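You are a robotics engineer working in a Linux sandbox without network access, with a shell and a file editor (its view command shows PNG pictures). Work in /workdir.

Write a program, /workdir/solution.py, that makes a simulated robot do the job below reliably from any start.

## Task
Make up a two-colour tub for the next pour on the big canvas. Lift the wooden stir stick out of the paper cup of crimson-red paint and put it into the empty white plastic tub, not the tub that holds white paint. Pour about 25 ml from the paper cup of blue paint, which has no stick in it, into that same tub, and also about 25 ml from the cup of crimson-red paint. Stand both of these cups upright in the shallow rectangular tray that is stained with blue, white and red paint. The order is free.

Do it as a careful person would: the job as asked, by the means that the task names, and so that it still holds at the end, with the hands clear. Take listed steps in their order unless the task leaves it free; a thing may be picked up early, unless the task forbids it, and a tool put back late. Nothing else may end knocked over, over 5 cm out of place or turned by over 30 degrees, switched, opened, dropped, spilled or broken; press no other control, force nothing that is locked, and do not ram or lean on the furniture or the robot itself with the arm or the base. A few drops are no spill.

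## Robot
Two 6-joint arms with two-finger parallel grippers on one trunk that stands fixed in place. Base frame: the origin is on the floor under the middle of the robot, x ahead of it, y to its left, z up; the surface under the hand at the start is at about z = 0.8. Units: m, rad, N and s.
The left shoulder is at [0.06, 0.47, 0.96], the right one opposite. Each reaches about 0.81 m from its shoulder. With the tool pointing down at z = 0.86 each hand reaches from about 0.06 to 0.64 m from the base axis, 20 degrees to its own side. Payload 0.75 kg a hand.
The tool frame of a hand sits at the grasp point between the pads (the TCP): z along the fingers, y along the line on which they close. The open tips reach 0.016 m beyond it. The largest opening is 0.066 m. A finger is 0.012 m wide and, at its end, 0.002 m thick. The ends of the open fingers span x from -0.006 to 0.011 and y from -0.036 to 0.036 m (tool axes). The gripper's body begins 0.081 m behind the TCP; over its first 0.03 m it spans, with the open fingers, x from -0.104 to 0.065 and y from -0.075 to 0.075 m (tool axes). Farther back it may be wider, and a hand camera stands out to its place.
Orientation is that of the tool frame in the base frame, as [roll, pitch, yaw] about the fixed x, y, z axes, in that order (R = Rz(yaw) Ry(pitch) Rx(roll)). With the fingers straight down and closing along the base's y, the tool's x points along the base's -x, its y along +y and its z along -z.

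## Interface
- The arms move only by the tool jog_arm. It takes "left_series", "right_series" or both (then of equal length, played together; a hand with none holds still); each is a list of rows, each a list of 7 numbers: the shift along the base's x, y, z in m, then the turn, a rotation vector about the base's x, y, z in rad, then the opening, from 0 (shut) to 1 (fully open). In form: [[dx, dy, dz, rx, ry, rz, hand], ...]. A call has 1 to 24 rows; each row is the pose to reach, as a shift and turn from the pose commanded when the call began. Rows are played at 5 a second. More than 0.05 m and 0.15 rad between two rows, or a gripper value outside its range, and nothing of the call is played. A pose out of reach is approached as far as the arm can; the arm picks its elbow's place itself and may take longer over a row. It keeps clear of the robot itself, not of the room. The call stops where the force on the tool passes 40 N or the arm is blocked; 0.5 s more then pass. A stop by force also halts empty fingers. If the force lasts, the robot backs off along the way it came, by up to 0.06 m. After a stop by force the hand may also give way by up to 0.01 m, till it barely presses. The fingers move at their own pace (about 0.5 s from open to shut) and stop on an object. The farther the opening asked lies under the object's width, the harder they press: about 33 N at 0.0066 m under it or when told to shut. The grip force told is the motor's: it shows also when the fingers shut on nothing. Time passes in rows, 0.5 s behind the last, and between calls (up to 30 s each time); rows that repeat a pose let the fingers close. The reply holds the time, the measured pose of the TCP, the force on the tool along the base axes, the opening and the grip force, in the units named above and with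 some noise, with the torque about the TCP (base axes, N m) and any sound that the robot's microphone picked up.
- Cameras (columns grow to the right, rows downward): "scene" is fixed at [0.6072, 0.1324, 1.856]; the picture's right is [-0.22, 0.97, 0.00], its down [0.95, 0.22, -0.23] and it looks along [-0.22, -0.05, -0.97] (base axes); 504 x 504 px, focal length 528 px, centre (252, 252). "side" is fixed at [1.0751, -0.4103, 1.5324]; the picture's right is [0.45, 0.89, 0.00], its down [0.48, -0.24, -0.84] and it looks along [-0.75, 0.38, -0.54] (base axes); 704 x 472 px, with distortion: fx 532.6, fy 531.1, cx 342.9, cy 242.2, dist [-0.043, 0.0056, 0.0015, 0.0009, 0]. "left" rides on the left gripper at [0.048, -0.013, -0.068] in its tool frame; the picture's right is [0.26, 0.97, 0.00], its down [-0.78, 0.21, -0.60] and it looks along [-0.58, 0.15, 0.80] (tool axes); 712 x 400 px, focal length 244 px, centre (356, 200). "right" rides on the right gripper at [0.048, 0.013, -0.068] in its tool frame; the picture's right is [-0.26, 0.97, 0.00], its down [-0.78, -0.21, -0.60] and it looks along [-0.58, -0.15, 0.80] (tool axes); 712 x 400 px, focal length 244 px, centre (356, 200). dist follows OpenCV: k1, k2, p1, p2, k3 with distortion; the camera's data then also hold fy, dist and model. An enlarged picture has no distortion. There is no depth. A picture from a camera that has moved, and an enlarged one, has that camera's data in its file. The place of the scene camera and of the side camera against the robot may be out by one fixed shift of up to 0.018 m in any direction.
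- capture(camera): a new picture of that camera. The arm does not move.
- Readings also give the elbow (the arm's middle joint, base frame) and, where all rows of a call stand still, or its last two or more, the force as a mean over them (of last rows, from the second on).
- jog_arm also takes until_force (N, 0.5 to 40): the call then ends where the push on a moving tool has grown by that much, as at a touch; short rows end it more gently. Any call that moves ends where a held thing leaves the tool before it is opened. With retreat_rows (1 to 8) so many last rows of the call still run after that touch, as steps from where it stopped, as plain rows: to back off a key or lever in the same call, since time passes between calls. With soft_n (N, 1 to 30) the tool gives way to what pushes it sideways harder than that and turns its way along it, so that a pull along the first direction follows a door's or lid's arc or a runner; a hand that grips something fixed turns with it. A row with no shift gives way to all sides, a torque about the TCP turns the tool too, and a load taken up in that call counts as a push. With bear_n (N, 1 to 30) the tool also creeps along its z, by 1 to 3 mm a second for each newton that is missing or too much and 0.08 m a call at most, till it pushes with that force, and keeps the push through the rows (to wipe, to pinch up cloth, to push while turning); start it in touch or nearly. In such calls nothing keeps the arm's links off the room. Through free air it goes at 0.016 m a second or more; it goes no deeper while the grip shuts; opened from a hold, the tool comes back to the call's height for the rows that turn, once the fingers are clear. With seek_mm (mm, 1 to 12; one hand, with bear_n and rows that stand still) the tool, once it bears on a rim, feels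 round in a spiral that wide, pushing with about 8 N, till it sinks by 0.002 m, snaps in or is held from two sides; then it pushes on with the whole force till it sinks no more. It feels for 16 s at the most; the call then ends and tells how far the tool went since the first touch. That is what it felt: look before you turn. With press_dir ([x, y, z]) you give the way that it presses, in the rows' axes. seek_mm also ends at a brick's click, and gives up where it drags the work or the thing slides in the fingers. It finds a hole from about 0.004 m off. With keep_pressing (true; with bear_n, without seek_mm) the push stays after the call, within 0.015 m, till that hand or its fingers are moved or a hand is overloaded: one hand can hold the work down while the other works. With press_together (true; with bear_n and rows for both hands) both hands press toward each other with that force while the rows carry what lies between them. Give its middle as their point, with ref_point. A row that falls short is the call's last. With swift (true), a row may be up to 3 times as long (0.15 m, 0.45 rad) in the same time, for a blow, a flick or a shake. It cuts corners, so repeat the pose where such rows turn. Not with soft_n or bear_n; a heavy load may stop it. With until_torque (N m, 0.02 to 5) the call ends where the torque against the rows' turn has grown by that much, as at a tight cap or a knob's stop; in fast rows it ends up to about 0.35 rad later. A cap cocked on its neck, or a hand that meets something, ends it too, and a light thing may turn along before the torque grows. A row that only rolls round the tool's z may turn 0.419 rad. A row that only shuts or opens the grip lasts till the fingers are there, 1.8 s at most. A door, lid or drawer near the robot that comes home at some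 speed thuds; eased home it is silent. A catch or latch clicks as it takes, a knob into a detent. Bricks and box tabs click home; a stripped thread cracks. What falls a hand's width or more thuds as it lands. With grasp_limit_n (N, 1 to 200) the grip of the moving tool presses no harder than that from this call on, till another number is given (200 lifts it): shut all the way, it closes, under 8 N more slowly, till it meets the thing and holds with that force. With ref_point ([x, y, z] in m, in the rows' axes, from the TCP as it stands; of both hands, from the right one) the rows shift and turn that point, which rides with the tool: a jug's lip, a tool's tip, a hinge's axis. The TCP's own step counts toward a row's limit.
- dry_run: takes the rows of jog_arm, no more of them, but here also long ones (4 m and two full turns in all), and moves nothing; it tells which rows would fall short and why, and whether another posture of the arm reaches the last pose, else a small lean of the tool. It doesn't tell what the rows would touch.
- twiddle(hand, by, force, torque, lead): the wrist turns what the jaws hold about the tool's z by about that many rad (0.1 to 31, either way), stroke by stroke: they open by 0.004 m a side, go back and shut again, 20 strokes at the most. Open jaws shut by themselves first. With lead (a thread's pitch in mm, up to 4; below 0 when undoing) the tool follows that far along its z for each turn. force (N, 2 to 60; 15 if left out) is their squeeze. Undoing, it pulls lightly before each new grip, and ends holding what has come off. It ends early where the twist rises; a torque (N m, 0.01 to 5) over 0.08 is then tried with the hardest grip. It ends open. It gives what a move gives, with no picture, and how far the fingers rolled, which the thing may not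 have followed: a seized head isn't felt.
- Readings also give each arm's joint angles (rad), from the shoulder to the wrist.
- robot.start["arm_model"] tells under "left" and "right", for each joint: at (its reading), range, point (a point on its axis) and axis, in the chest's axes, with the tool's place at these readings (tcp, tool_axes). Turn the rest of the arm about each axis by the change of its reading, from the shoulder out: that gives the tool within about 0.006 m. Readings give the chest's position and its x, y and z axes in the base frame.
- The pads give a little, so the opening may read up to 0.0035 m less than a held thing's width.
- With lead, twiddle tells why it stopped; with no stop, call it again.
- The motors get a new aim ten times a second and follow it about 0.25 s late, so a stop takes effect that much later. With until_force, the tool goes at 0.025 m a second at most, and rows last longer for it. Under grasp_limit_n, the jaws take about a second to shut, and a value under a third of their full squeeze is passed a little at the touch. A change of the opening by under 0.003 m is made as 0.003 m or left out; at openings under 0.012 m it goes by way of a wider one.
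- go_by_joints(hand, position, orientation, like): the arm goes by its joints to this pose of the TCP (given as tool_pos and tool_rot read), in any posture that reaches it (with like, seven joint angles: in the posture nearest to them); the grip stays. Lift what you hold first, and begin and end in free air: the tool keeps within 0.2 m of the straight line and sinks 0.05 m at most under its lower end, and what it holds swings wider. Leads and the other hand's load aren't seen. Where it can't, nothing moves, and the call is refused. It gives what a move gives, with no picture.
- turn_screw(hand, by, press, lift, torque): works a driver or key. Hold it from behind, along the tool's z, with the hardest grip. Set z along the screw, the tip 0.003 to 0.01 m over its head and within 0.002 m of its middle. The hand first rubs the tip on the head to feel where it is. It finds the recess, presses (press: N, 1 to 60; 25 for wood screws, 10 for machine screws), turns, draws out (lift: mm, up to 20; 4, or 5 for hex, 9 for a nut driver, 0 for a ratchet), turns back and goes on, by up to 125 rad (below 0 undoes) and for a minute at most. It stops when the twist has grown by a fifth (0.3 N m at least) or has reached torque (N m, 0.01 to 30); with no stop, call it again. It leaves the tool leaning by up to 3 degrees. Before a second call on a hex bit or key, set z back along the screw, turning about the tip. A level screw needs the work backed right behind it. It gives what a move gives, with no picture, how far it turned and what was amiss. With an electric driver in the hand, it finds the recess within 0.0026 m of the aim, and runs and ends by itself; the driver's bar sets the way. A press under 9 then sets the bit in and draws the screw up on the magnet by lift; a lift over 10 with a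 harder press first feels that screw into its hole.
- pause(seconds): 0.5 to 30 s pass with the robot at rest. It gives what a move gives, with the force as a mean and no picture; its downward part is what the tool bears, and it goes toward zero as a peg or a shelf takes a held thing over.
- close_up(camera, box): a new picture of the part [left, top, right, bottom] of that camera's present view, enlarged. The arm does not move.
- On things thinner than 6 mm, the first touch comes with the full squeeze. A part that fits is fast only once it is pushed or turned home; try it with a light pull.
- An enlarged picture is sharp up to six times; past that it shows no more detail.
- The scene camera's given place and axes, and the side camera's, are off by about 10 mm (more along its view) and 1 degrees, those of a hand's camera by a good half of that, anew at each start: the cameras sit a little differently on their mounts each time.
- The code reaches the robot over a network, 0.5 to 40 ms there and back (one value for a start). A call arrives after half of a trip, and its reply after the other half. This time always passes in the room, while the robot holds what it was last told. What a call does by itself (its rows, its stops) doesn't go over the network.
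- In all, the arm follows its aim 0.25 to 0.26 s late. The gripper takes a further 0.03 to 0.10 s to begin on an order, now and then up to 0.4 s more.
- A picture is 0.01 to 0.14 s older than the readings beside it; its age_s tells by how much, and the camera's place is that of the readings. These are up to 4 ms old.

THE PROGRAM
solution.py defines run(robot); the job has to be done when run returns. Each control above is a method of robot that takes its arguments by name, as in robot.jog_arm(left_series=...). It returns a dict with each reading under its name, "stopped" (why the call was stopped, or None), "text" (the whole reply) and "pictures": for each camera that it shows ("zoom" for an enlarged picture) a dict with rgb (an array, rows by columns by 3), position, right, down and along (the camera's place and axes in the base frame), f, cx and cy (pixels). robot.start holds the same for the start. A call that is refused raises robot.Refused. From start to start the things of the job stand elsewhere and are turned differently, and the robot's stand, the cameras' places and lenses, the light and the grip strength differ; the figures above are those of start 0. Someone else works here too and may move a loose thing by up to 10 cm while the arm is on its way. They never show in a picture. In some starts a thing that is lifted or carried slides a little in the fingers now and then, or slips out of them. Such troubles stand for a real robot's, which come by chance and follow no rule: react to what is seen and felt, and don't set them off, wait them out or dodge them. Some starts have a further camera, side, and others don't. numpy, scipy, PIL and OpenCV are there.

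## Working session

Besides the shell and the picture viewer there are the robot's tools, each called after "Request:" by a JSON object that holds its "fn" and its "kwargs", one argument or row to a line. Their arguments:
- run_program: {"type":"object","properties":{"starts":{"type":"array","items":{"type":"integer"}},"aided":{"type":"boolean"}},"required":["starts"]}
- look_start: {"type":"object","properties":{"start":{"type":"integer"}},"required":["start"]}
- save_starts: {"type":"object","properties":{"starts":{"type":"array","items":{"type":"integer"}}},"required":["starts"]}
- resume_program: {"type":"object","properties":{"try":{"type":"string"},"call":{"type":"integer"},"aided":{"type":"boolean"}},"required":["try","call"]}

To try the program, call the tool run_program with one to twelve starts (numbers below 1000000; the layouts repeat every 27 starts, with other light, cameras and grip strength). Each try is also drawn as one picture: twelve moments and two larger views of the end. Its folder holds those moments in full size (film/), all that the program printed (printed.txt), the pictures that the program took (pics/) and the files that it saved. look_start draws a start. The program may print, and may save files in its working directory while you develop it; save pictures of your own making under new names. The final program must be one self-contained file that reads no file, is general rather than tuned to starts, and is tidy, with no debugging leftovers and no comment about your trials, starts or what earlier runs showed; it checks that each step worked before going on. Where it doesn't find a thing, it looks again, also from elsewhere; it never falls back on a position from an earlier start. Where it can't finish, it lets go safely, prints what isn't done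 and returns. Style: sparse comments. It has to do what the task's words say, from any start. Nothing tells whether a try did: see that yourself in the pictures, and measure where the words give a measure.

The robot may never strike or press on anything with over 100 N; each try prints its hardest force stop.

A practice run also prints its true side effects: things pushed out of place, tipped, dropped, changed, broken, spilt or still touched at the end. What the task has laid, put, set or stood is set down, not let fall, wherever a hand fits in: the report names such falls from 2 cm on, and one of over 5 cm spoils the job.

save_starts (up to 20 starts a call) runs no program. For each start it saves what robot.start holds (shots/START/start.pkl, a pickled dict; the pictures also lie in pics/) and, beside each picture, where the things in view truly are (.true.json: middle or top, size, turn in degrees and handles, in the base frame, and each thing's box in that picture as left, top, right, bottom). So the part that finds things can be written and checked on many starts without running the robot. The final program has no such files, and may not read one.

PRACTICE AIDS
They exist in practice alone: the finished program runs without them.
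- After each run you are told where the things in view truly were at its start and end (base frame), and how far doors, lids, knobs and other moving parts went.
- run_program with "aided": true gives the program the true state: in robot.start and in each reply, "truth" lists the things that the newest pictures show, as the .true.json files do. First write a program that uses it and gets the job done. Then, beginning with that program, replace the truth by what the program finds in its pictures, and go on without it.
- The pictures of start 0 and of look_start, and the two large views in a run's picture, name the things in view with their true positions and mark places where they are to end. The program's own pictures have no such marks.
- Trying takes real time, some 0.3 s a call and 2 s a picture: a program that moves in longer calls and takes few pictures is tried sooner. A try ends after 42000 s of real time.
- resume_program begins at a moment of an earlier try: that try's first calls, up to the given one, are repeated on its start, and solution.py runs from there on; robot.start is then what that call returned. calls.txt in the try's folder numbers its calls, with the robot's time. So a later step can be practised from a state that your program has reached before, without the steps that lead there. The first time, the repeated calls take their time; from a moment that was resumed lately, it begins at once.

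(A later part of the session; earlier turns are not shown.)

```bash
cd /workdir && ls dev && wc -l dev/p*.py && cat dev/build.sh && tail -60 runs/037_start273/log.txt
```

```text
a.py
arm0.py
base.py
build.sh
cal.pkl
data.py
dbg.py
dd.py
doses_035.pkl
doses_dev.pkl
ds.py
e1.py
e2.py
e3.py
e4.py
e5.py
ed.py
env.py
exp.sh
exp_head.py
fake.py
fk.sh
m1.png
mk035.py
mkdev.py
p1_base.py
p2_arm.py
p3_plan.py
p4_view.py
p5_find.py
p6_room.py
p7_job.py
pours.py
pv.py
rows.pkl
sight.pkl
sum.py
sum.sh
t1.py
t2.py
t_cal.py
t_cal2.py
t_cal3.py
t_cal4.py
t_dose.py
t_fing.py
t_floor.py
t_held.py
t_held2.py
t_level.py
t_pool.py
t_pool2.py
t_pour.py
t_rim.py
t_roll.py
t_scene.py
t_scene2.py
t_series.py
t_stick.py
t_tray.py
t_tray2.py
tab.py
tail.py
x.py
x_dump.py
x_spill.py
  129 dev/p1_base.py
  247 dev/p2_arm.py
  311 dev/p3_plan.py
  173 dev/p4_view.py
  353 dev/p5_find.py
  171 dev/p6_room.py
  466 dev/p7_job.py
   27 dev/pours.py
   14 dev/pv.py
 1891 total
#!/bin/bash
# build.sh dev|final
cd /workdir
if [ "$1" = final ]; then
  cat dev/p[1-9]_*.py | grep -v '#D$' | python -c "
import sys,re
s=sys.stdin.read()
s=re.sub(r'\n+(# -{64} )',r'\n\n\n\1',s)
print(s.rstrip())" > solution.py
else
  cat dev/p1_base.py dev/dbg.py dev/p[2-9]_*.py dev/tail.py > solution.py
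fi
python -m py_compile solution.py && wc -l solution.py
 426.7 pour 0.609 [-0.017 -0.009 -0.   ] [ 0.007 -0.018  0.   ]
 431.9 hold spot empty tub w 0.003 sure 0.899 dp [-1.3 -0.7  3. ] dr [-0.1 -8.3  0. ] ([0.502, 0.123, 1.039], 7)
 431.9 find empty tub [0.336 0.064 0.914] 0.85 True
 437.3 hold pour crimson cup w 0.003 sure 0.936 dp [-0.  -0.1 -0.1] dr [0.1 0.9 0. ] ([0.282, 0.043, 0.977], 2)
 437.3 trust 28.93 1.76 7.97
 448.7 pool [  1.496   1.788 -97.015] 0.928
 453.6 poured crimson cup 0.0
 456.1 FORCE [-14.  18.  -9.] pour crimson cup [0.99 0.43 1.18 0.35 1.57 2.67]
 458.6 hold pour crimson cup w 0.003 sure 0.837 dp [-0.2  0.3 -0.4] dr [-0.1 -0.9 -0. ] ([0.279, 0.031, 0.979], 23)
 458.6 paint [ 21.772  21.536 -76.139  48.213] 87.776 0.469
 464.8 hold pour crimson cup w 0.003 sure 0.788 dp [-0.1  0.   0. ] dr [ 0.1 -0.3 -0. ] ([0.272, 0.033, 0.982], 42)
 464.8 paint [ 40.765  40.94  -89.018  49.188] 84.606 0.351
 464.8 by cup 0.0
 464.8 floor [-0.008  0.01 ] 1.19
 469.0 FORCE [-21.  20.  -7.] pour crimson cup [0.8  0.71 0.94 0.87 1.94 2.68]
 469.0 drain [ 57.623  57.676 -90.637] ([0.27, 0.033, 0.977], 59)
 485.5 FORCE [ 18. -21.   5.] pour crimson cup [0.9  0.54 1.06 0.58 1.78 2.63]
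 499.7 hold pour crimson cup w 0.003 sure 0.903 dp [ 0.1 -0.1 -0.2] dr [-0.1  0.4 -0. ] ([0.285, 0.038, 0.973], 2)
 499.7 trust 29.586 1.105 8.741
 508.4 pool [  2.02    1.866 -92.245] 0.928
 513.4 poured crimson cup 27.629
 517.8 FORCE [-17.  19.  -9.] pour crimson cup [0.88 0.56 1.04 0.63 1.77 2.66]
 520.3 hold pour crimson cup w 0.003 sure 0.76 dp [-0.2  0.   0.2] dr [ 0.  -0.8  0. ] ([0.274, 0.03, 0.982], 42)
 520.3 paint [ 40.434  40.442 -82.513  56.697] 58.454 0.475
 522.8 FORCE [-19.  19.  -7.] pour crimson cup [0.84 0.65 0.98 0.74 1.88 2.65]
 525.3 hold pour crimson cup w 0.003 sure 0.774 dp [ 0.3 -0.  -0.5] dr [ 0.1  1.5 -0. ] ([0.27, 0.033, 0.977], 50)
 525.3 paint [ 49.248  49.275 -89.272  57.382] 56.118 0.476
 525.3 after 28.488
 531.8 stand [0.514 0.194 0.881] 0.419 0
 535.4 FORCE [-17.  15. -10.] spot tray [ 0.76  0.39  1.12 -0.02  1.5   2.81]
 539.0 find tray [0.519 0.144 0.821] 0.81 True
 539.0 find blue cup [0.523 0.112 0.888] 0.96 True
 539.0 stand [0.519 0.192 0.881] 0.421 0
 543.7 hold stand w 0.003 sure 0.877 dp [ 0.4  0.  -0.1] dr [-0.2  1.3  0. ] ([0.512, 0.187, 0.882], 2)
 549.1 placed [0.52  0.193 0.884] ([0.526, 0.18, 0.844], 2)
 554.9 FORCE [-18.  14.  -8.] stand [0.59 0.55 0.95 0.01 1.49 2.66]
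 559.4 find empty tub [0.329 0.06  0.909] 0.76 True
 559.4 find crimson cup [0.516 0.206 0.842] 0.9 True
 559.4 find blue cup [0.519 0.109 0.876] 0.91 True
 559.4 find tray [0.514 0.147 0.819] 0.72 True
 559.4 survey empty tub [-0.012  0.01 ] crimson cup [-0.008  0.013] blue cup [-0.007  0.014] tray [-0.008  0.014]
 559.4 find empty tub [0.338 0.055 0.934] 0.85 True
 559.4 leaning empty tub [0.304 0.112 0.918] 120.0 1.0
 559.4 find empty tub [0.329 0.06  0.909] 0.76 True
 559.4 find crimson cup [0.516 0.205 0.842] 0.9 True
 559.4 find blue cup [0.519 0.106 0.885] 0.91 True
 559.4 find tray [0.514 0.147 0.82 ] 0.71 True
 559.4 survey empty tub [-0.012  0.01 ] crimson cup [-0.008  0.013] blue cup [-0.007  0.014] tray [-0.007  0.014]
 559.4 find empty tub [0.338 0.055 0.935] 0.85 True
 559.4 leaning empty tub [0.303 0.113 0.918] 120.0 1.0
 559.4 tub grasp 1.294 -1.445
 576.5 find empty tub [0.332 0.066 0.912] 0.91 True
 583.4 find empty tub [0.333 0.066 0.91 ] 0.72 True
 591.5 tub width 0.003
 595.4 MOVED magenta stir stick [0.342, 0.056, 0.866] 124.0 -> [0.342, 0.052, 0.968] 123.0 48 near
 595.4 dump at 0.053 [0.33 0.1  0.95] -1.403
 596.7 MOVED magenta stir stick [0.342, 0.052, 0.968] 123.0 -> [0.323, 0.088, 1.013] 126.0 48 near
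 600.0 MOVED magenta stir stick [0.323, 0.088, 1.013] 126.0 -> [0.317, 0.088, 0.999] 65.0 60 near
 603.1 MOVED magenta stir stick [0.317, 0.088, 0.999] 65.0 -> [0.327, 0.068, 0.951] 15.0 17 near
 607.5 MOVED magenta stir stick [0.327, 0.068, 0.951] 15.0 -> [0.38, 0.106, 0.801] -77.0 0 near
```

```bash
cd /workdir && cat dev/p1_base.py dev/p2_arm.py
```

```text
"""Two-colour tub: stick into the empty tub, 25 ml each of blue and crimson, both cups into the tray.

A cup is wider than the jaws, so it is pinched by its wall with the hand camera looking into it.
The paint's edge on the cup's wall tells how far to tilt; its rise in the tub tells how much was poured.
"""
import copy
import math
from dataclasses import dataclass

import cv2
import numpy as np
from scipy.optimize import brentq, least_squares
from scipy.spatial.transform import Rotation

TABLE = 0.8
CUP_HEIGHT, CUP_RIM, CUP_FOOT = 0.078, 0.0355, 0.025
TRAY_SIZE, TRAY_FLOOR = (0.19, 0.125), 0.004
STICK_LENGTH, STICK_WIDTH = 0.15, 0.015
CANVAS_SIZE, CANVAS_HEIGHT = (0.61, 0.457), 0.108
DOSE = 25.0

UP = np.array([0.0, 0.0, 1.0])


@dataclass(frozen=True)
class Thing:
    """For a round vessel also its rim, its colour inside, and the foot and slope of a stick leaning in it."""
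    name: str
    height: float
    radius: float = 0.0
    bead: float = 0.0
    content: str = ""
    floor: float = 0.0
    lean: float = 0.0


RED = Thing("crimson cup", CUP_HEIGHT, CUP_RIM, 0.0017, "red", 0.022, 0.96)
BLUE = Thing("blue cup", CUP_HEIGHT, CUP_RIM, 0.0017, "blue", 0.022, 0.96)
TUB = Thing("empty tub", 0.108, 0.0535, 0.001, "shade", 0.04, 0.85)
TRAY = Thing("tray", 0.022)
STICK = Thing("stir stick", 0.002)
CUPS = (BLUE, RED)


class Trouble(Exception):
    """A step did not work out."""


# ---------------------------------------------------------------- geometry

def rx(a):
    c, s = math.cos(a), math.sin(a)
    return np.array([[1, 0, 0], [0, c, -s], [0, s, c]])


def ry(a):
    c, s = math.cos(a), math.sin(a)
    return np.array([[c, 0, s], [0, 1, 0], [-s, 0, c]])


def rz(a):
    c, s = math.cos(a), math.sin(a)
    return np.array([[c, -s, 0], [s, c, 0], [0, 0, 1]])


def rot(v):
    return cv2.Rodrigues(np.asarray(v, float))[0]


def rotvec(R):
    return Rotation.from_matrix(R).as_rotvec()


def norm(v):
    return float(np.linalg.norm(v))


def unit(v):
    return np.asarray(v, float) / norm(v)


def wrap(a):
    return (a + math.pi) % (2 * math.pi) - math.pi


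def heading(v):
    return math.atan2(v[1], v[0])


def at_height(p, z):
    return np.array([p[0], p[1], z])


def align(a, b):
    """The least rotation that takes direction a to direction b."""
    c = np.cross(a, b)
    return rot(c / max(norm(c), 1e-12) * math.atan2(norm(c), np.dot(a, b)))


def circle(n):
    a = np.arange(n) * 2 * math.pi / n
    return np.stack([np.cos(a), np.sin(a), 0 * a], 1)


@dataclass
class Pose:
    p: np.ndarray
    R: np.ndarray

    def __matmul__(self, other):
        return Pose(self.p + self.R @ other.p, self.R @ other.R)

    def inv(self):
        return Pose(-self.R.T @ self.p, self.R.T)

    def apply(self, points):
        return np.asarray(points) @ self.R.T + self.p

    def shifted(self, d):
        return Pose(self.p + d, self.R)

    def back(self, distance):
        return self.shifted(-self.R[:, 2] * distance)


def tool_frame(azimuth, pitch, roll):
    """Fingers toward azimuth, pitched down; roll pi puts the hand camera on top."""
    return rz(azimuth) @ ry(pitch) @ rx(roll) @ ry(math.pi / 2)


# ---------------------------------------------------------------- arms

JOINTS = [0, 1, 3, 4, 5, 6]
PARKED = np.array([-0.3, -0.3, 1.5, 0.0, 1.8, 1.2])


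class Kinematics:
    def __init__(self, start, hand):
        model = start["arm_model"][hand]
        points = np.array(model["point"])
        self.shoulder = np.array(start["chest position"]) + points[1]
        self.upper = norm(points[3] - points[1])
        self.fore = norm(points[5] - points[3])
        self.hand = norm(np.array(model["tcp"]) - points[5])
        self.sign = round(model["axis"][0][2])
        self.low, self.high = np.array(model["range"])[JOINTS].T
        elbow = rz(-self.sign * model["at"][0]) @ (points[3] - points[1])
        self.bend = math.atan2(elbow[0], elbow[2]) - model["at"][1]

    def forward(self, q):
        turn = rz(self.sign * q[0])
        fore = turn @ ry(q[1] + q[2] - math.pi / 2)
        wrist = self.shoulder + turn @ ry(q[1] + self.bend)[:, 2] * self.upper + fore[:, 0] * self.fore
        R = fore @ rx(self.sign * q[3]) @ tool_frame(0, q[4], self.sign * q[5])
        return Pose(wrist + R[:, 2] * self.hand, R)

    def inverse(self, pose):
        """Joint angles with the wrist bent down, well away from stops and singular postures."""
        w = pose.p - pose.R[:, 2] * self.hand - self.shoulder
        c = (w @ w - self.upper ** 2 - self.fore ** 2) / (2 * self.upper * self.fore)
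        if not -1 < c < math.cos(0.4):
            return None
        knee, azimuth = math.acos(c), heading(w)
        lean = math.atan2(math.hypot(w[0], w[1]), w[2]) - math.atan2(
            self.fore * math.sin(knee), self.upper + self.fore * c)
        M = (rz(azimuth) @ ry(lean + knee - math.pi / 2)).T @ pose.R @ ry(-math.pi / 2)
        q = np.array([self.sign * azimuth, lean - self.bend, knee + self.bend,
                      self.sign * math.atan2(M[1, 0], -M[2, 0]), math.acos(np.clip(M[0, 0], -1, 1)),
                      self.sign * math.atan2(M[0, 1], M[0, 2])])
        ok = q[4] > 0.15 and np.all(q > self.low + 0.03) and np.all(q < self.high - 0.03)
        return q if ok else None

    def ease(self, q):
        """How far a posture is from the arm's limits: 1 is comfortable, 0 barely usable."""
        if q is None:
            return -1.0
        stops = min(np.min(q - self.low), np.min(self.high - q))
        return min(1.0, (q[2] - self.bend - 0.5) / 0.4, (q[4] - 0.3) / 0.3, (stops - 0.12) / 0.2,
                   (2.2 - abs(q[3])) / 0.4)


class Arm:
    def __init__(self, robot, hand):
        self.robot, self.hand = robot, hand
        self.kin = Kinematics(robot.start, hand)
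        self.side = -self.kin.sign
        self.offsets, self.shift = np.zeros(6), np.zeros(3)
        self.opening = 1.0
        self.read(robot.start)
        self.friction = np.ones(6)
        self.aim, self.play = self.q.copy(), self.band(self.q) / 2
        self.mount = self.load = self.seen_width = self.origin = None
        self.hold = self.first_hold = self.meant_hold = None

    def read(self, reply):
        self.q = np.array(reply[self.hand + "_joint angles"])[JOINTS]
        self.width = reply[self.hand + "_gripper_width"]
        self.reading = Pose(np.array(reply[self.hand + "_tool_pos"]),
                            Rotation.from_euler("xyz", reply[self.hand + "_tool_rot"]).as_matrix())
        DBG.reply(self, reply)  #D

    @property
    def pose(self):
        """The reading, corrected by the joints' offsets and shifted to where the scene camera sees things."""
        error = self.kin.forward(self.q).inv() @ self.kin.forward(self.q + self.offsets)
        return (self.reading @ error).shifted(self.shift)

    @property
    def shoulder(self):
        return self.kin.shoulder + self.shift

    def solve(self, pose):
        q = self.kin.inverse(pose.shifted(-self.shift))
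        return None if q is None else q - self.offsets

    def ease(self, pose):
        return self.kin.ease(self.solve(pose))

    def band(self, q):
        """How far each joint's aim must turn back before friction lets the joint follow."""
        tool = self.kin.forward(q)
        reach = norm((tool.p - tool.R[:, 2] * 0.15 - self.kin.shoulder)[:2])
        return self.friction * np.array([0.005, 0.012 + 0.055 * reach, 0.013, 0.004, 0.005, 0.005])

    def send(self, aims, **options):
        origin, band = self.kin.forward(self.aim), self.band(aims[-1])
        rows, play = [], self.play
        for last, aim in zip([self.aim] + aims, aims):
            pose = self.kin.forward(aim)
            rows.append([*(pose.p - origin.p).tolist(), *rotvec(pose.R @ origin.R.T).tolist(), self.opening])
            play = np.clip(play - (aim - last), 0, self.band(aim))
        change = aims[-1] - self.aim
        expected = self.q + change + play - self.play
        reply = self.robot.jog_arm(**{self.hand + "_series": rows}, **options)
        self.read(reply)
        if reply["stopped"]:
            self.aim, self.play = self.q.copy(), band / 2
            if "left the tool" in reply["stopped"]:
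                self.load = None
            raise Trouble(f"the {self.hand} arm was stopped: {reply['stopped']}")
        for joint in (1, 2):
            crossed = (play - self.play)[joint] / band[joint]
            if abs(crossed) > 0.7 and np.abs(change).max() < 0.25:
                surprise = (self.q - expected)[joint] * np.sign(crossed) / band[joint]
                self.friction[joint] = np.clip(self.friction[joint] * (1 + 0.6 * surprise), 0.5, 2)
        self.aim, self.play = aims[-1], play

    def follow(self, path):
        """Play joint postures, leading each joint across its friction band."""
        offset = self.q - self.aim - self.play
        play, last, aims = self.play, self.q, [self.aim]
        for i, q in enumerate(path):
            ahead = path[min(i + 2, len(path) - 1)] - last
            goal = np.where(ahead > 0.002, 0, np.where(ahead < -0.002, self.band(q), play))
            play = goal if i == len(path) - 1 else play + np.clip(goal - play, -0.025, 0.025)
            last = q
            aims += self.split(aims[-1], q - offset - play)
        rows = aims[1:]
        for part in np.array_split(np.array(rows), math.ceil(len(rows) / 24)):
            self.send(list(part))

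    def split(self, a, b):
        A, B = self.kin.forward(a), self.kin.forward(b)
        n = max(1, math.ceil(max(norm(B.p - A.p) / 0.042, norm(rotvec(B.R @ A.R.T)) / 0.135)))
        return [a + (b - a) * k / n for k in range(1, n + 1)]

    def postures(self, poses):
        path = [self.solve(pose) for pose in poses]
        if any(q is None for q in path) or np.abs(np.diff([self.q] + path, axis=0)).max() > 0.6:
            raise Trouble(f"the {self.hand} arm cannot follow this path")
        return path

    def glide(self, goal, step=0.015):
        self.follow(self.postures(straight(self.pose, goal, step)))

    def settle(self, goal, within):
        """Nudge the aim until the readings agree with the goal."""
        q = self.postures([goal])[0]
        for _ in range(6):
            if norm(self.pose.p - goal.p) < within and norm(rotvec(self.pose.R @ goal.R.T)) < 0.025:
                return
            self.follow([(self.q + q) / 2, q])

    def reach(self, goal, step=0.015, within=0.002):
        self.glide(goal, step)
        self.settle(goal, within)
        DBG.miss(self, goal)  #D

    def put(self, goal):
        """Lower the load to goal, or till it sinks no more."""
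        try:
            self.glide(goal, 0.005)
            for _ in range(3):
                height = self.pose.p[2]
                if height < goal.p[2] + 0.002:
                    break
                self.glide(Pose(at_height(self.pose.p, goal.p[2]), self.pose.R))
                if self.pose.p[2] > height - 0.001:
                    break
        except Trouble:
            if norm(self.pose.p - goal.p) > 0.012:
                raise
        DBG.miss(self, goal)  #D

    def swing(self, q):
        """Move by the joints."""
        far = max(norm(self.kin.forward(q).p - self.reading.p) / 0.03, np.abs(q - self.q).max() / 0.1)
        self.follow([self.q + (q - self.q) * s for s in eased(far)])

    def go(self, goal):
        q = self.solve(goal)
        if q is None:
            raise Trouble(f"the {self.hand} arm cannot reach this pose")
        self.swing(q)

    def park(self):
        if np.abs(self.q - PARKED).max() > 0.1:
            self.swing(PARKED)

    def grip(self, opening, force=None, rows=3):
        self.opening = opening
        self.send([self.aim] * rows, **({"grasp_limit_n": force} if force else {}))

    def wait(self, seconds):
        self.read(self.robot.pause(seconds=seconds))

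    def find_camera(self):
        picture = self.robot.capture(camera=self.hand)["pictures"][self.hand]
        mount, sure = find_mount(picture, self.reading, self.width)
        DBG.log("mount", self.hand, mount.p, sure)  #D
        if sure < 0.5:
            raise Trouble(f"the {self.hand} camera does not show the fingers")
        self.mount = mount

    def window(self):
        """A view that tells only which pixels the fingers and a held cup leave free."""
        picture = self.robot.start["pictures"][self.hand]
        view = hand_view({**picture, "rgb": np.full_like(picture["rgb"], 255)}, self.mount, self.width)
        view.clear[int(view.project(UP * 0.016)[1]):] = 0
        return self.beside_cup(view)

    def beside_cup(self, view):
        return view.without(self.hold.inv().apply(CUP_POINTS * [1.08, 1.08, 1])) if self.load in CUPS else view

    def view(self, around=None, with_cup=False):
        """A picture from the hand; with points given in the tool frame, a close-up of them."""
        if around is None:
            reply = self.robot.capture(camera=self.hand)
        else:
            reply = self.robot.close_up(camera=self.hand, box=self.window().box(around))
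        DBG.pic(DBG.tag, reply, self)  #D
        view = hand_view(next(iter(reply["pictures"].values())), self.mount, self.width)
        if not with_cup:
            view = self.beside_cup(view)
        view.pose = self.pose @ self.mount
        return view

    def cup_view(self):
        """A close-up of the held cup, in the tool frame."""
        view = self.view(self.hold.inv().apply(circle(24) * (CUP_RIM + 0.006)), with_cup=True)
        view.pose = self.mount
        return view


def eased(steps):
    """Fractions of a move that starts and ends gently."""
    n = max(2, math.ceil(steps * 1.3))
    s = np.arange(1, n + 1) / n
    return s - 0.6 * np.sin(2 * math.pi * s) / (2 * math.pi)


def straight(a, b, step):
    turn = rotvec(b.R @ a.R.T)
    return [Pose(a.p + (b.p - a.p) * s, rot(turn * s) @ a.R)
            for s in eased(max(norm(b.p - a.p) / step, norm(turn) / (4 * step)))]
```

```bash
cd /workdir && cat dev/p7_job.py
```

```text
# ---------------------------------------------------------------- the job

CUP_GRIP, STICK_GRIP = 35, 25
POUR_PITCHES = (72, 69, 66, 63, 76)
RELAY_PITCHES = (70, 66, 62, 56, 50, 45, 40)


class Dose:
    """The millilitres that have gone from one cup into the tub, by the tub's rise or the cup's fall."""

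    def __init__(self):
        self.in_tub = self.in_cup = None
        self.poured, self.pours = 0.0, 0

    def note_tub(self, millilitres):
        if not self.pours:
            self.in_tub = millilitres
        self.poured = millilitres - self.in_tub

    def note_cup(self, millilitres):
        if not self.pours:
            self.in_cup = millilitres
        self.poured = max(self.poured, self.in_cup - millilitres)

    @property
    def ended(self):
        """Each top-up that fails leaves more paint ready to come at once, so a wider shortfall is let be."""
        return self.poured > DOSE - 4 - self.pours or self.pours >= 5


class Job:
    def __init__(self, robot):
        self.arms = [Arm(robot, "left"), Arm(robot, "right")]
        self.arm = None
        self.room = Room(robot)
        self.failures = (Trouble, robot.Refused, ValueError, cv2.error)
        self.doses = {cup: Dose() for cup in CUPS}
        self.regrips = dict.fromkeys(CUPS, 0)

    def undone(self):
        placed = [cup for cup in CUPS if {cup, TRAY} <= set(self.room.at) and self.room.in_tray(cup)]
        return (["putting the stick into the tub"] * (self.room.stick_in is not TUB)
                + [f"pouring about {DOSE:.0f} ml from the {cup.name} (it gave {dose.poured:.0f} ml)"
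                   for cup, dose in self.doses.items() if abs(dose.poured - DOSE) > 8]
                + [f"standing the {cup.name} in the tray" for cup in CUPS if cup not in placed])

    def advance(self):
        """Look round and do the next thing; False when nothing is left."""
        for arm in self.arms:
            if arm.load:
                raise Trouble(f"the {arm.load.name} is still in the {arm.hand} hand")
            arm.park()
            if arm.mount is None:
                arm.find_camera()
        self.room.survey(self.arms)
        if self.arm is None:
            middle = np.mean([self.room.at[thing].p for thing in (RED, TUB, TRAY)], axis=0)
            arm = min(self.arms, key=lambda arm: norm(arm.shoulder - middle))
            self.room.calibrate(arm)
            self.arm = arm
            for other in self.arms:
                other.shift = arm.shift
            return True
        DBG.tag = "stick"  #D
        stick = self.room.find_stick()
        cups = [cup for cup in CUPS if not (self.doses[cup].ended and self.room.in_tray(cup))]
        if self.room.stick_in is not TUB:
            self.move_stick(self.arm, stick)
        elif cups:
            self.serve(cups[0])
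        else:
            return False
        return True

    # ------------------------------------------------------------ handling

    def sight(self, view, thing):
        """Where the hand camera sees a thing that should not have moved."""
        pose = self.room.seek(view, thing, self.room.at[thing].p, 0.03)
        if not pose:
            raise Trouble(f"the {thing.name} is not where it was")
        return pose.p

    def close_in(self, arm, grasp, grasp_in):
        """Near a grasp along the fingers, correcting it from each picture on the way."""
        arm.opening = PINCH_OPENING
        DBG.tag = "high"  #D
        arm.go(raised(arm, grasp.back(0.08), HOVER))
        grasp = grasp_in(arm.view())
        DBG.tag = "near"  #D
        for _ in range(3):
            arm.reach(grasp.back(0.045), 0.01)
            last, grasp = grasp, grasp_in(arm.view())
            if norm(grasp.p - last.p) < 0.005:
                break
        arm.reach(grasp, 0.008)
        arm.origin = grasp

    def carry(self, arm, goal, *but):
        arm.follow(arm.postures(route(arm, goal, self.room.solids(arm.load, *but) + [CLUTTER])))
        if arm.load in CUPS and abs(arm.width - arm.seen_width) > 0.0004:
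            self.check_cup(arm)

    def spot(self, arm, thing, R):
        """Bring the load to where the hand camera sees a thing beside it; seek the thing anew if it is gone."""
        DBG.tag = "spot " + thing.name  #D
        room = self.room
        for higher in np.array([0, 0.02, 0, 0.04]) + 0.045 * (arm.load is STICK):
            _, pose = plan_look(arm, R, room.rim(thing), room.solids(thing, arm.load), higher=higher)
            if pose:
                self.carry(arm, pose)
                view = arm.view()
                if room.seek(view, thing, room.at[thing].p, 0.03):
                    for cup in CUPS:
                        if cup is not arm.load and shown(view, room.rim(cup), room.solids(cup, arm.load)) > 0.8:
                            room.seek(view, cup, room.at[cup].p, 0.02)
                    return room.at[thing].p
            self.step_aside(arm)
        raise Trouble(f"the hand camera cannot see the {thing.name}")

    def step_aside(self, arm):
        pose = raised(arm, arm.pose, max(arm.pose.p[2], HOVER))
        turn = rz(-bearing(arm, pose.p) - arm.side * 0.1)
        self.carry(arm, Pose(arm.shoulder + turn @ (pose.p - arm.shoulder), turn @ pose.R))
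        self.room.survey(self.arms)

    def release(self, arm):
        """Open a little and leave the way that disturbs the load least."""
        away = -arm.pose.R[:, 2] if arm.load is STICK else UP
        opening = 0.3 if arm.load is STICK else 0.4
        arm.load = None
        arm.grip(opening)
        arm.glide(arm.pose.shifted(away * 0.04), 0.008)

    def rise(self, arm):
        if arm.pose.p[2] < HOVER - 0.01:
            arm.glide(raised(arm, arm.pose, HOVER))

    def recover(self, arm):
        for attempt in range(4):
            try:
                if attempt == 2 and arm.load in CUPS:
                    self.set_aside(arm, arm.load)
                return self.let_go(arm)
            except self.failures as trouble:
                print(trouble)

    def set_aside(self, arm, cup):
        """Stand a cup that cannot go back on the nearest bare spot."""
        places = sorted(self.room.vacant(cup), key=lambda place: norm(place - arm.pose.p))
        self.stand(arm, cup, [(1, place) for place in places])

    def let_go(self, arm):
        """Put back what the hand still holds, and get clear."""
        if arm.load in CUPS:
            up = (arm.pose @ arm.hold.inv()).R[:, 2]
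            if up[2] < 0.95:
                arm.glide(raised(arm, Pose(arm.pose.p, align(up, UP) @ arm.pose.R), max(arm.pose.p[2], HOVER)))
        if arm.load:
            if norm(arm.pose.p - arm.origin.p) > 0.05:
                self.carry(arm, plan_return(arm).shifted(UP * (0.1 if arm.load is STICK else 0.03)), RED)
            arm.put(plan_return(arm))
            self.release(arm)
        elif arm.opening < 0.3:
            arm.grip(0.4)
        self.rise(arm)

    # ------------------------------------------------------------ the stick

    def move_stick(self, arm, stick):
        room = self.room
        if not stick:
            raise Trouble("cannot find the stir stick")
        score, hold = plan_stick_grasp(arm, stick, room.solids(RED))
        DBG.log("stick grasp", score, hold.R[0])  #D
        if score < -0.8:
            raise Trouble("the stick cannot be reached")

        def grasp_in(view):
            seen = find_leaning(view, RED, self.sight(view, RED))
            if not seen or seen.R[:, 0] @ stick.R[:, 0] < 0.95:
                raise Trouble("the stick is not where it was")
            return Pose(seen.p, stick.R) @ hold

        self.close_in(arm, stick @ hold, grasp_in)
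        arm.grip(0, STICK_GRIP, 5)
        arm.load, arm.hold = STICK, hold
        DBG.held = "magenta stir stick"  #D
        arm.glide(arm.origin.shifted(UP * 0.05), 0.008)
        self.check_stick(arm)
        arm.wait(12)
        arm.glide(raised(arm, arm.origin, HOVER + 0.03), 0.01)
        room.stick_in = None
        self.spot(arm, TUB, plan_stick_drop(arm, room.at[TUB].p, room.solids(TUB))[1].R)
        DBG.tag = "stick over"  #D
        for _ in range(3):
            _, drop = plan_stick_drop(arm, room.at[TUB].p, room.solids(TUB))
            self.carry(arm, drop.shifted(UP * 0.135))
            self.check_stick(arm)
            tub = room.seek(arm.view(), TUB, room.at[TUB].p, 0.02)
            if tub:
                break
            self.step_aside(arm)
        else:
            raise Trouble("the hand camera cannot see the tub")
        drop = plan_stick_drop(arm, tub.p, room.solids(TUB))[1]
        arm.reach(drop.shifted(UP * 0.125))
        arm.reach(drop.shifted(UP * 0.02), 0.008, 0.003)
        arm.put(drop)
        self.release(arm)
        self.rise(arm)
        DBG.tag = "stick left"  #D
        view = arm.view()
        room.see_stick(view, TUB, self.sight(view, TUB))

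    def check_stick(self, arm):
        view = arm.view()
        view.pose = arm.mount
        if not stick_in_hand(view, arm.hold):
            raise Trouble("the stick is not in the hand")

    # ------------------------------------------------------------ the cups

    def serve(self, cup):
        """Pour from a cup and stand it in the tray, or first bring it within easy reach."""
        room, arm = self.room, self.arm
        if self.doses[cup].ended:
            arm = self.take_for(cup, room.slots(arm, cup))
        else:
            score, (hold, azimuth) = plan_pinch(arm, room.at[cup].p, room.solids(cup), POUR_PITCHES)
            DBG.log("serve", cup.name, score)  #D
            if score < 0.3:
                return self.relay(cup)
            self.pick(arm, cup, hold, azimuth)
            self.pour(arm, cup)
        stance = plan_stance(arm, room.slots(arm, cup), room.solids(cup))
        self.spot(arm, TRAY, rz(heading(stance.R[:, 0])) @ arm.hold.R)
        self.stand(arm, cup, room.slots(arm, cup))

    def relay(self, cup):
        """Set a cup down where the pouring arm can take it with steep fingers, or at least steeper than here."""
        room, pouring = self.room, self.arm
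        rim, solids = room.at[cup].p, room.solids(cup)
        pitches = [pitch for pitch in (72, 56, 45) if plan_pinch(pouring, rim, solids, [pitch])[0] < 0.3]
        places = []
        for place in [*room.vacant(cup), *(slot for worth, slot in room.slots(pouring, cup) if worth > 0.415)]:
            if norm(place - pouring.shoulder) < 0.74 and 0.02 < norm(place - rim) < 0.35:
                for pitch in pitches:
                    ease = plan_pinch(pouring, place, solids, [pitch])[0]
                    if ease > 0.3:
                        places.append((min(ease, 0.6) - 0.035 * (72 - pitch) - 0.5 * norm(place - rim), place))
                        break
        places.sort(key=lambda option: -option[0])
        self.stand(self.take_for(cup, places), cup, places)

    def take_for(self, cup, places):
        """Pick up a cup with the arm and the hold that best get it to one of the places; gives that arm."""
        rim, solids = self.room.at[cup].p, self.room.solids(cup)
        options = []
        for arm in self.arms:
            for pitch in RELAY_PITCHES:
                ease, (hold, azimuth) = plan_pinch(arm, rim, solids, [pitch])
                worth, place = plan_place(arm, hold, places if ease > 0.1 else (), solids)
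                if place:
                    options.append((min(ease, worth, 0.4) + 0.01 * pitch, (arm, hold, azimuth)))
        if not options:
            raise Trouble(f"the {cup.name} is out of reach")
        arm, hold, azimuth = best(options)[1]
        DBG.log("relay", arm.hand, best(options)[0], np.degrees(math.asin(-hold.R[2, 2])))  #D
        if not arm.offsets.any():
            self.room.calibrate(arm)
            return self.take_for(cup, places)
        self.pick(arm, cup, hold, azimuth)
        return arm

    def pick(self, arm, cup, hold, azimuth):
        def grasp_at(rim):
            return Pose(rim, rz(azimuth)) @ hold

        self.close_in(arm, grasp_at(self.room.at[cup].p), lambda view: grasp_at(self.sight(view, cup)))
        arm.grip(0, CUP_GRIP, 6)
        arm.load = cup
        arm.hold = arm.first_hold = arm.meant_hold = hold
        DBG.held = "magenta paint cup" if cup is RED else "blue paint cup"  #D
        DBG.tag = "shut"  #D
        self.check_cup(arm, 0.22)
        self.trust_hold(arm, 0.005)
        arm.origin, arm.first_hold = arm.pose, arm.hold
        arm.glide(arm.origin.shifted(UP * 0.035), 0.008)
        DBG.tag = "lifted"  #D
        self.check_cup(arm)
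        self.trust_hold(arm, 0.006)

    def check_cup(self, arm, roll=0.002):
        """See how the cup sits in the fingers now; gives the close-up, in the cup's frame."""
        cup = arm.load
        if not 0.001 < arm.width < 0.014:
            arm.load = cup if arm.width > 0.001 else None
            raise Trouble(f"the fingers are not on the wall of the {cup.name}")
        view, arm.seen_width = arm.cup_view(), arm.width
        hold, sure = find_held(view, cup, arm.hold, roll)
        DBG.hold(arm, hold, sure)  #D
        if sure < 0.45:
            raise Trouble(f"cannot see how the {cup.name} sits in the hand")
        arm.hold, view.pose = hold, hold @ arm.mount
        return view

    def trust_hold(self, arm, slack):
        """A cup that has slid or twisted in the fingers is set down and gripped anew."""
        slack *= 1 + self.regrips[arm.load] ** 2 / 6
        slid = pinch_depth(arm.first_hold) - pinch_depth(arm.hold)
        twisted = norm(rotvec(arm.hold.R @ arm.first_hold.R.T))
        DBG.log("trust", pinch_depth(arm.hold) * 1000, slid * 1000, math.degrees(twisted))  #D
        if not -1.6 * slack < slid < slack or twisted > 50 * slack:
            self.regrips[arm.load] += 1
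            raise Trouble(f"the {arm.load.name} does not sit well in the fingers")

    def stand(self, arm, cup, places):
        DBG.tag = "stand"  #D
        stance = plan_stance(arm, places, self.room.solids(cup))
        self.carry(arm, stance.shifted(UP * 0.04) @ arm.hold)
        self.check_cup(arm)
        goal = stance @ arm.hold
        arm.reach(goal.shifted(UP * 0.025), 0.008, 0.003)
        arm.put(goal)
        DBG.placed(arm)  #D
        self.release(arm)
        self.rise(arm)

    # ------------------------------------------------------------ pouring

    def pour(self, arm, cup):
        room = self.room
        for _ in range(6):
            score, azimuth = plan_pour(arm, room.at[TUB].p, room.beside_stick, room.solids(cup))
            DBG.log("pour", score, room.beside_stick, room.beside_stick @ rz(azimuth or 0))  #D
            if score < 0:
                raise Trouble("the tub is out of reach")
            tub = self.spot(arm, TUB, rz(azimuth) @ arm.hold.R)
            DBG.tag = "pour " + cup.name  #D
            pourer = Pourer(self, arm, tub, azimuth)
            self.carry(arm, pourer.pose(0))
            self.check_cup(arm)
            dosed = self.dose(self.doses[cup], pourer)
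            DBG.dosed(pourer)  #D
            pourer.tilt_to(0)
            if dosed:
                print(f"{cup.name}: {self.doses[cup].poured:.1f} ml poured")
                return
            self.step_aside(arm)
        raise Trouble("the tub does not stay under the cup")

    def dose(self, dose, pourer):
        """Pour and top up till the dose is in the tub; False if the tub is gone.

        The pool may be slow to rise, so the cup is asked too once it has been tipped by more than its lip can hold.
        """
        while True:
            self.trust_hold(pourer.arm, 0.007)
            in_tub = pourer.gauge()
            if in_tub is None:
                return False
            dose.note_tub(in_tub)
            DBG.log("poured", pourer.arm.load.name, dose.poured)  #D
            if not dose.ended and (pourer.steepest is None or pourer.topped_up > 7.5):
                dose.note_cup(pourer.measure())
                DBG.log("by cup", dose.poured)  #D
            if dose.ended:
                return True
            if pourer.steepest is None and not tub_is_at(pourer.arm.view(), pourer.tub):
                return False
            dose.pours += 1
            pourer.drain(DOSE - dose.poured)
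            self.check_cup(pourer.arm)


class Pourer:
    """Tilts the held cup about its lip, over the tub."""

    def __init__(self, job, arm, tub, azimuth):
        self.job, self.arm, self.tub, self.azimuth = job, arm, tub, azimuth
        self.gauging = Pose(tub, rz(azimuth)) @ plan_gauge(arm)
        self.tilt = self.topped_up = 0.0
        self.in_cup = self.steepest = None

    def pose(self, tilt):
        return pour_pose(self.arm, self.tub + self.job.room.beside_stick, self.azimuth, tilt)

    def up(self):
        return self.arm.hold.R @ self.arm.pose.R.T @ UP

    def tilt_to(self, tilt, step=0.05):
        tilts = self.tilt + (tilt - self.tilt) * eased(abs(tilt - self.tilt) / step)
        self.arm.follow(self.arm.postures([self.pose(between) for between in tilts]))
        self.tilt = tilt

    def gauge(self):
        """Millilitres in the tub, always seen from the same pose; None if the tub is gone."""
        arm = self.arm
        arm.reach(self.gauging, 0.01)
        arm.wait(1)
        DBG.tag, tag = "gauge", DBG.tag  #D
        view = arm.view(arm.pose.inv().apply(self.tub + circle(24) * 0.055 - UP * TUB.height))
        DBG.tag = tag  #D
        depth = find_pool(view, self.tub)
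        arm.glide(self.pose(0), 0.01)
        return depth and pool_volume(depth)

    def measure(self):
        """Millilitres in the cup, from the paint's edge as it climbs the wall to just short of the lip."""
        tilt = 0.38 if self.steepest is None else self.steepest - 0.3
        for _ in range(3):
            self.tilt_to(tilt)
            self.arm.wait(2)
            view = self.job.check_cup(self.arm)
            up, level, sure = find_paint(view, self.arm.load, self.up())
            self.in_cup = volume(up, level)
            DBG.log("paint", np.degrees([tilt, math.acos(up[2]), heading(up), brim_tilt(self.in_cup)]), self.in_cup, sure)  #D
            if sure < 0.05:
                raise Trouble(f"cannot see the paint in the {self.arm.load.name}")
            if tilt > brim_tilt(self.in_cup) - 0.26:
                break
            tilt = brim_tilt(self.in_cup) - 0.13
        return self.in_cup

    def drain(self, wanted):
        """Tilt till the cup has to let the wanted millilitres go, then right it.

        Thick paint clings past the brim, and more so where it fell short; a top-up frees some of that as well.
        """
        if self.steepest is None:
            self.steepest = brim_tilt(self.in_cup) + 0.022
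        else:
            self.tilt_to(self.steepest - 0.15)
            wanted *= 0.4 if self.topped_up else 0.75
            self.topped_up += wanted
        self.steepest = min(self.steepest + brim_tilt(self.in_cup - wanted) - brim_tilt(self.in_cup), 1.36)
        self.in_cup -= wanted
        self.tilt_to(self.steepest, 0.035)
        for _ in range(3):
            short = self.steepest - math.acos(self.up()[2])
            if short > 0.005:
                self.tilt_to(self.tilt + short)
        DBG.drain(self, self.steepest)  #D
        self.arm.wait(14)
        DBG.drained(self)  #D
        self.tilt_to(self.steepest - 0.35, 0.08)
        self.arm.wait(3)
        self.tilt_to(0)
        self.arm.wait(6)


def run(robot):
    job, troubles = Job(robot), 0
    for _ in range(40):
        try:
            if troubles >= 14 or not job.advance():
                break
        except job.failures as trouble:
            print(trouble)
            DBG.log("TROUBLE", trouble)  #D
            troubles += 1
            for arm in job.arms:
                job.recover(arm)
    print("Not done: " + "; ".join(job.undone()) if job.undone() else "Done.")
```

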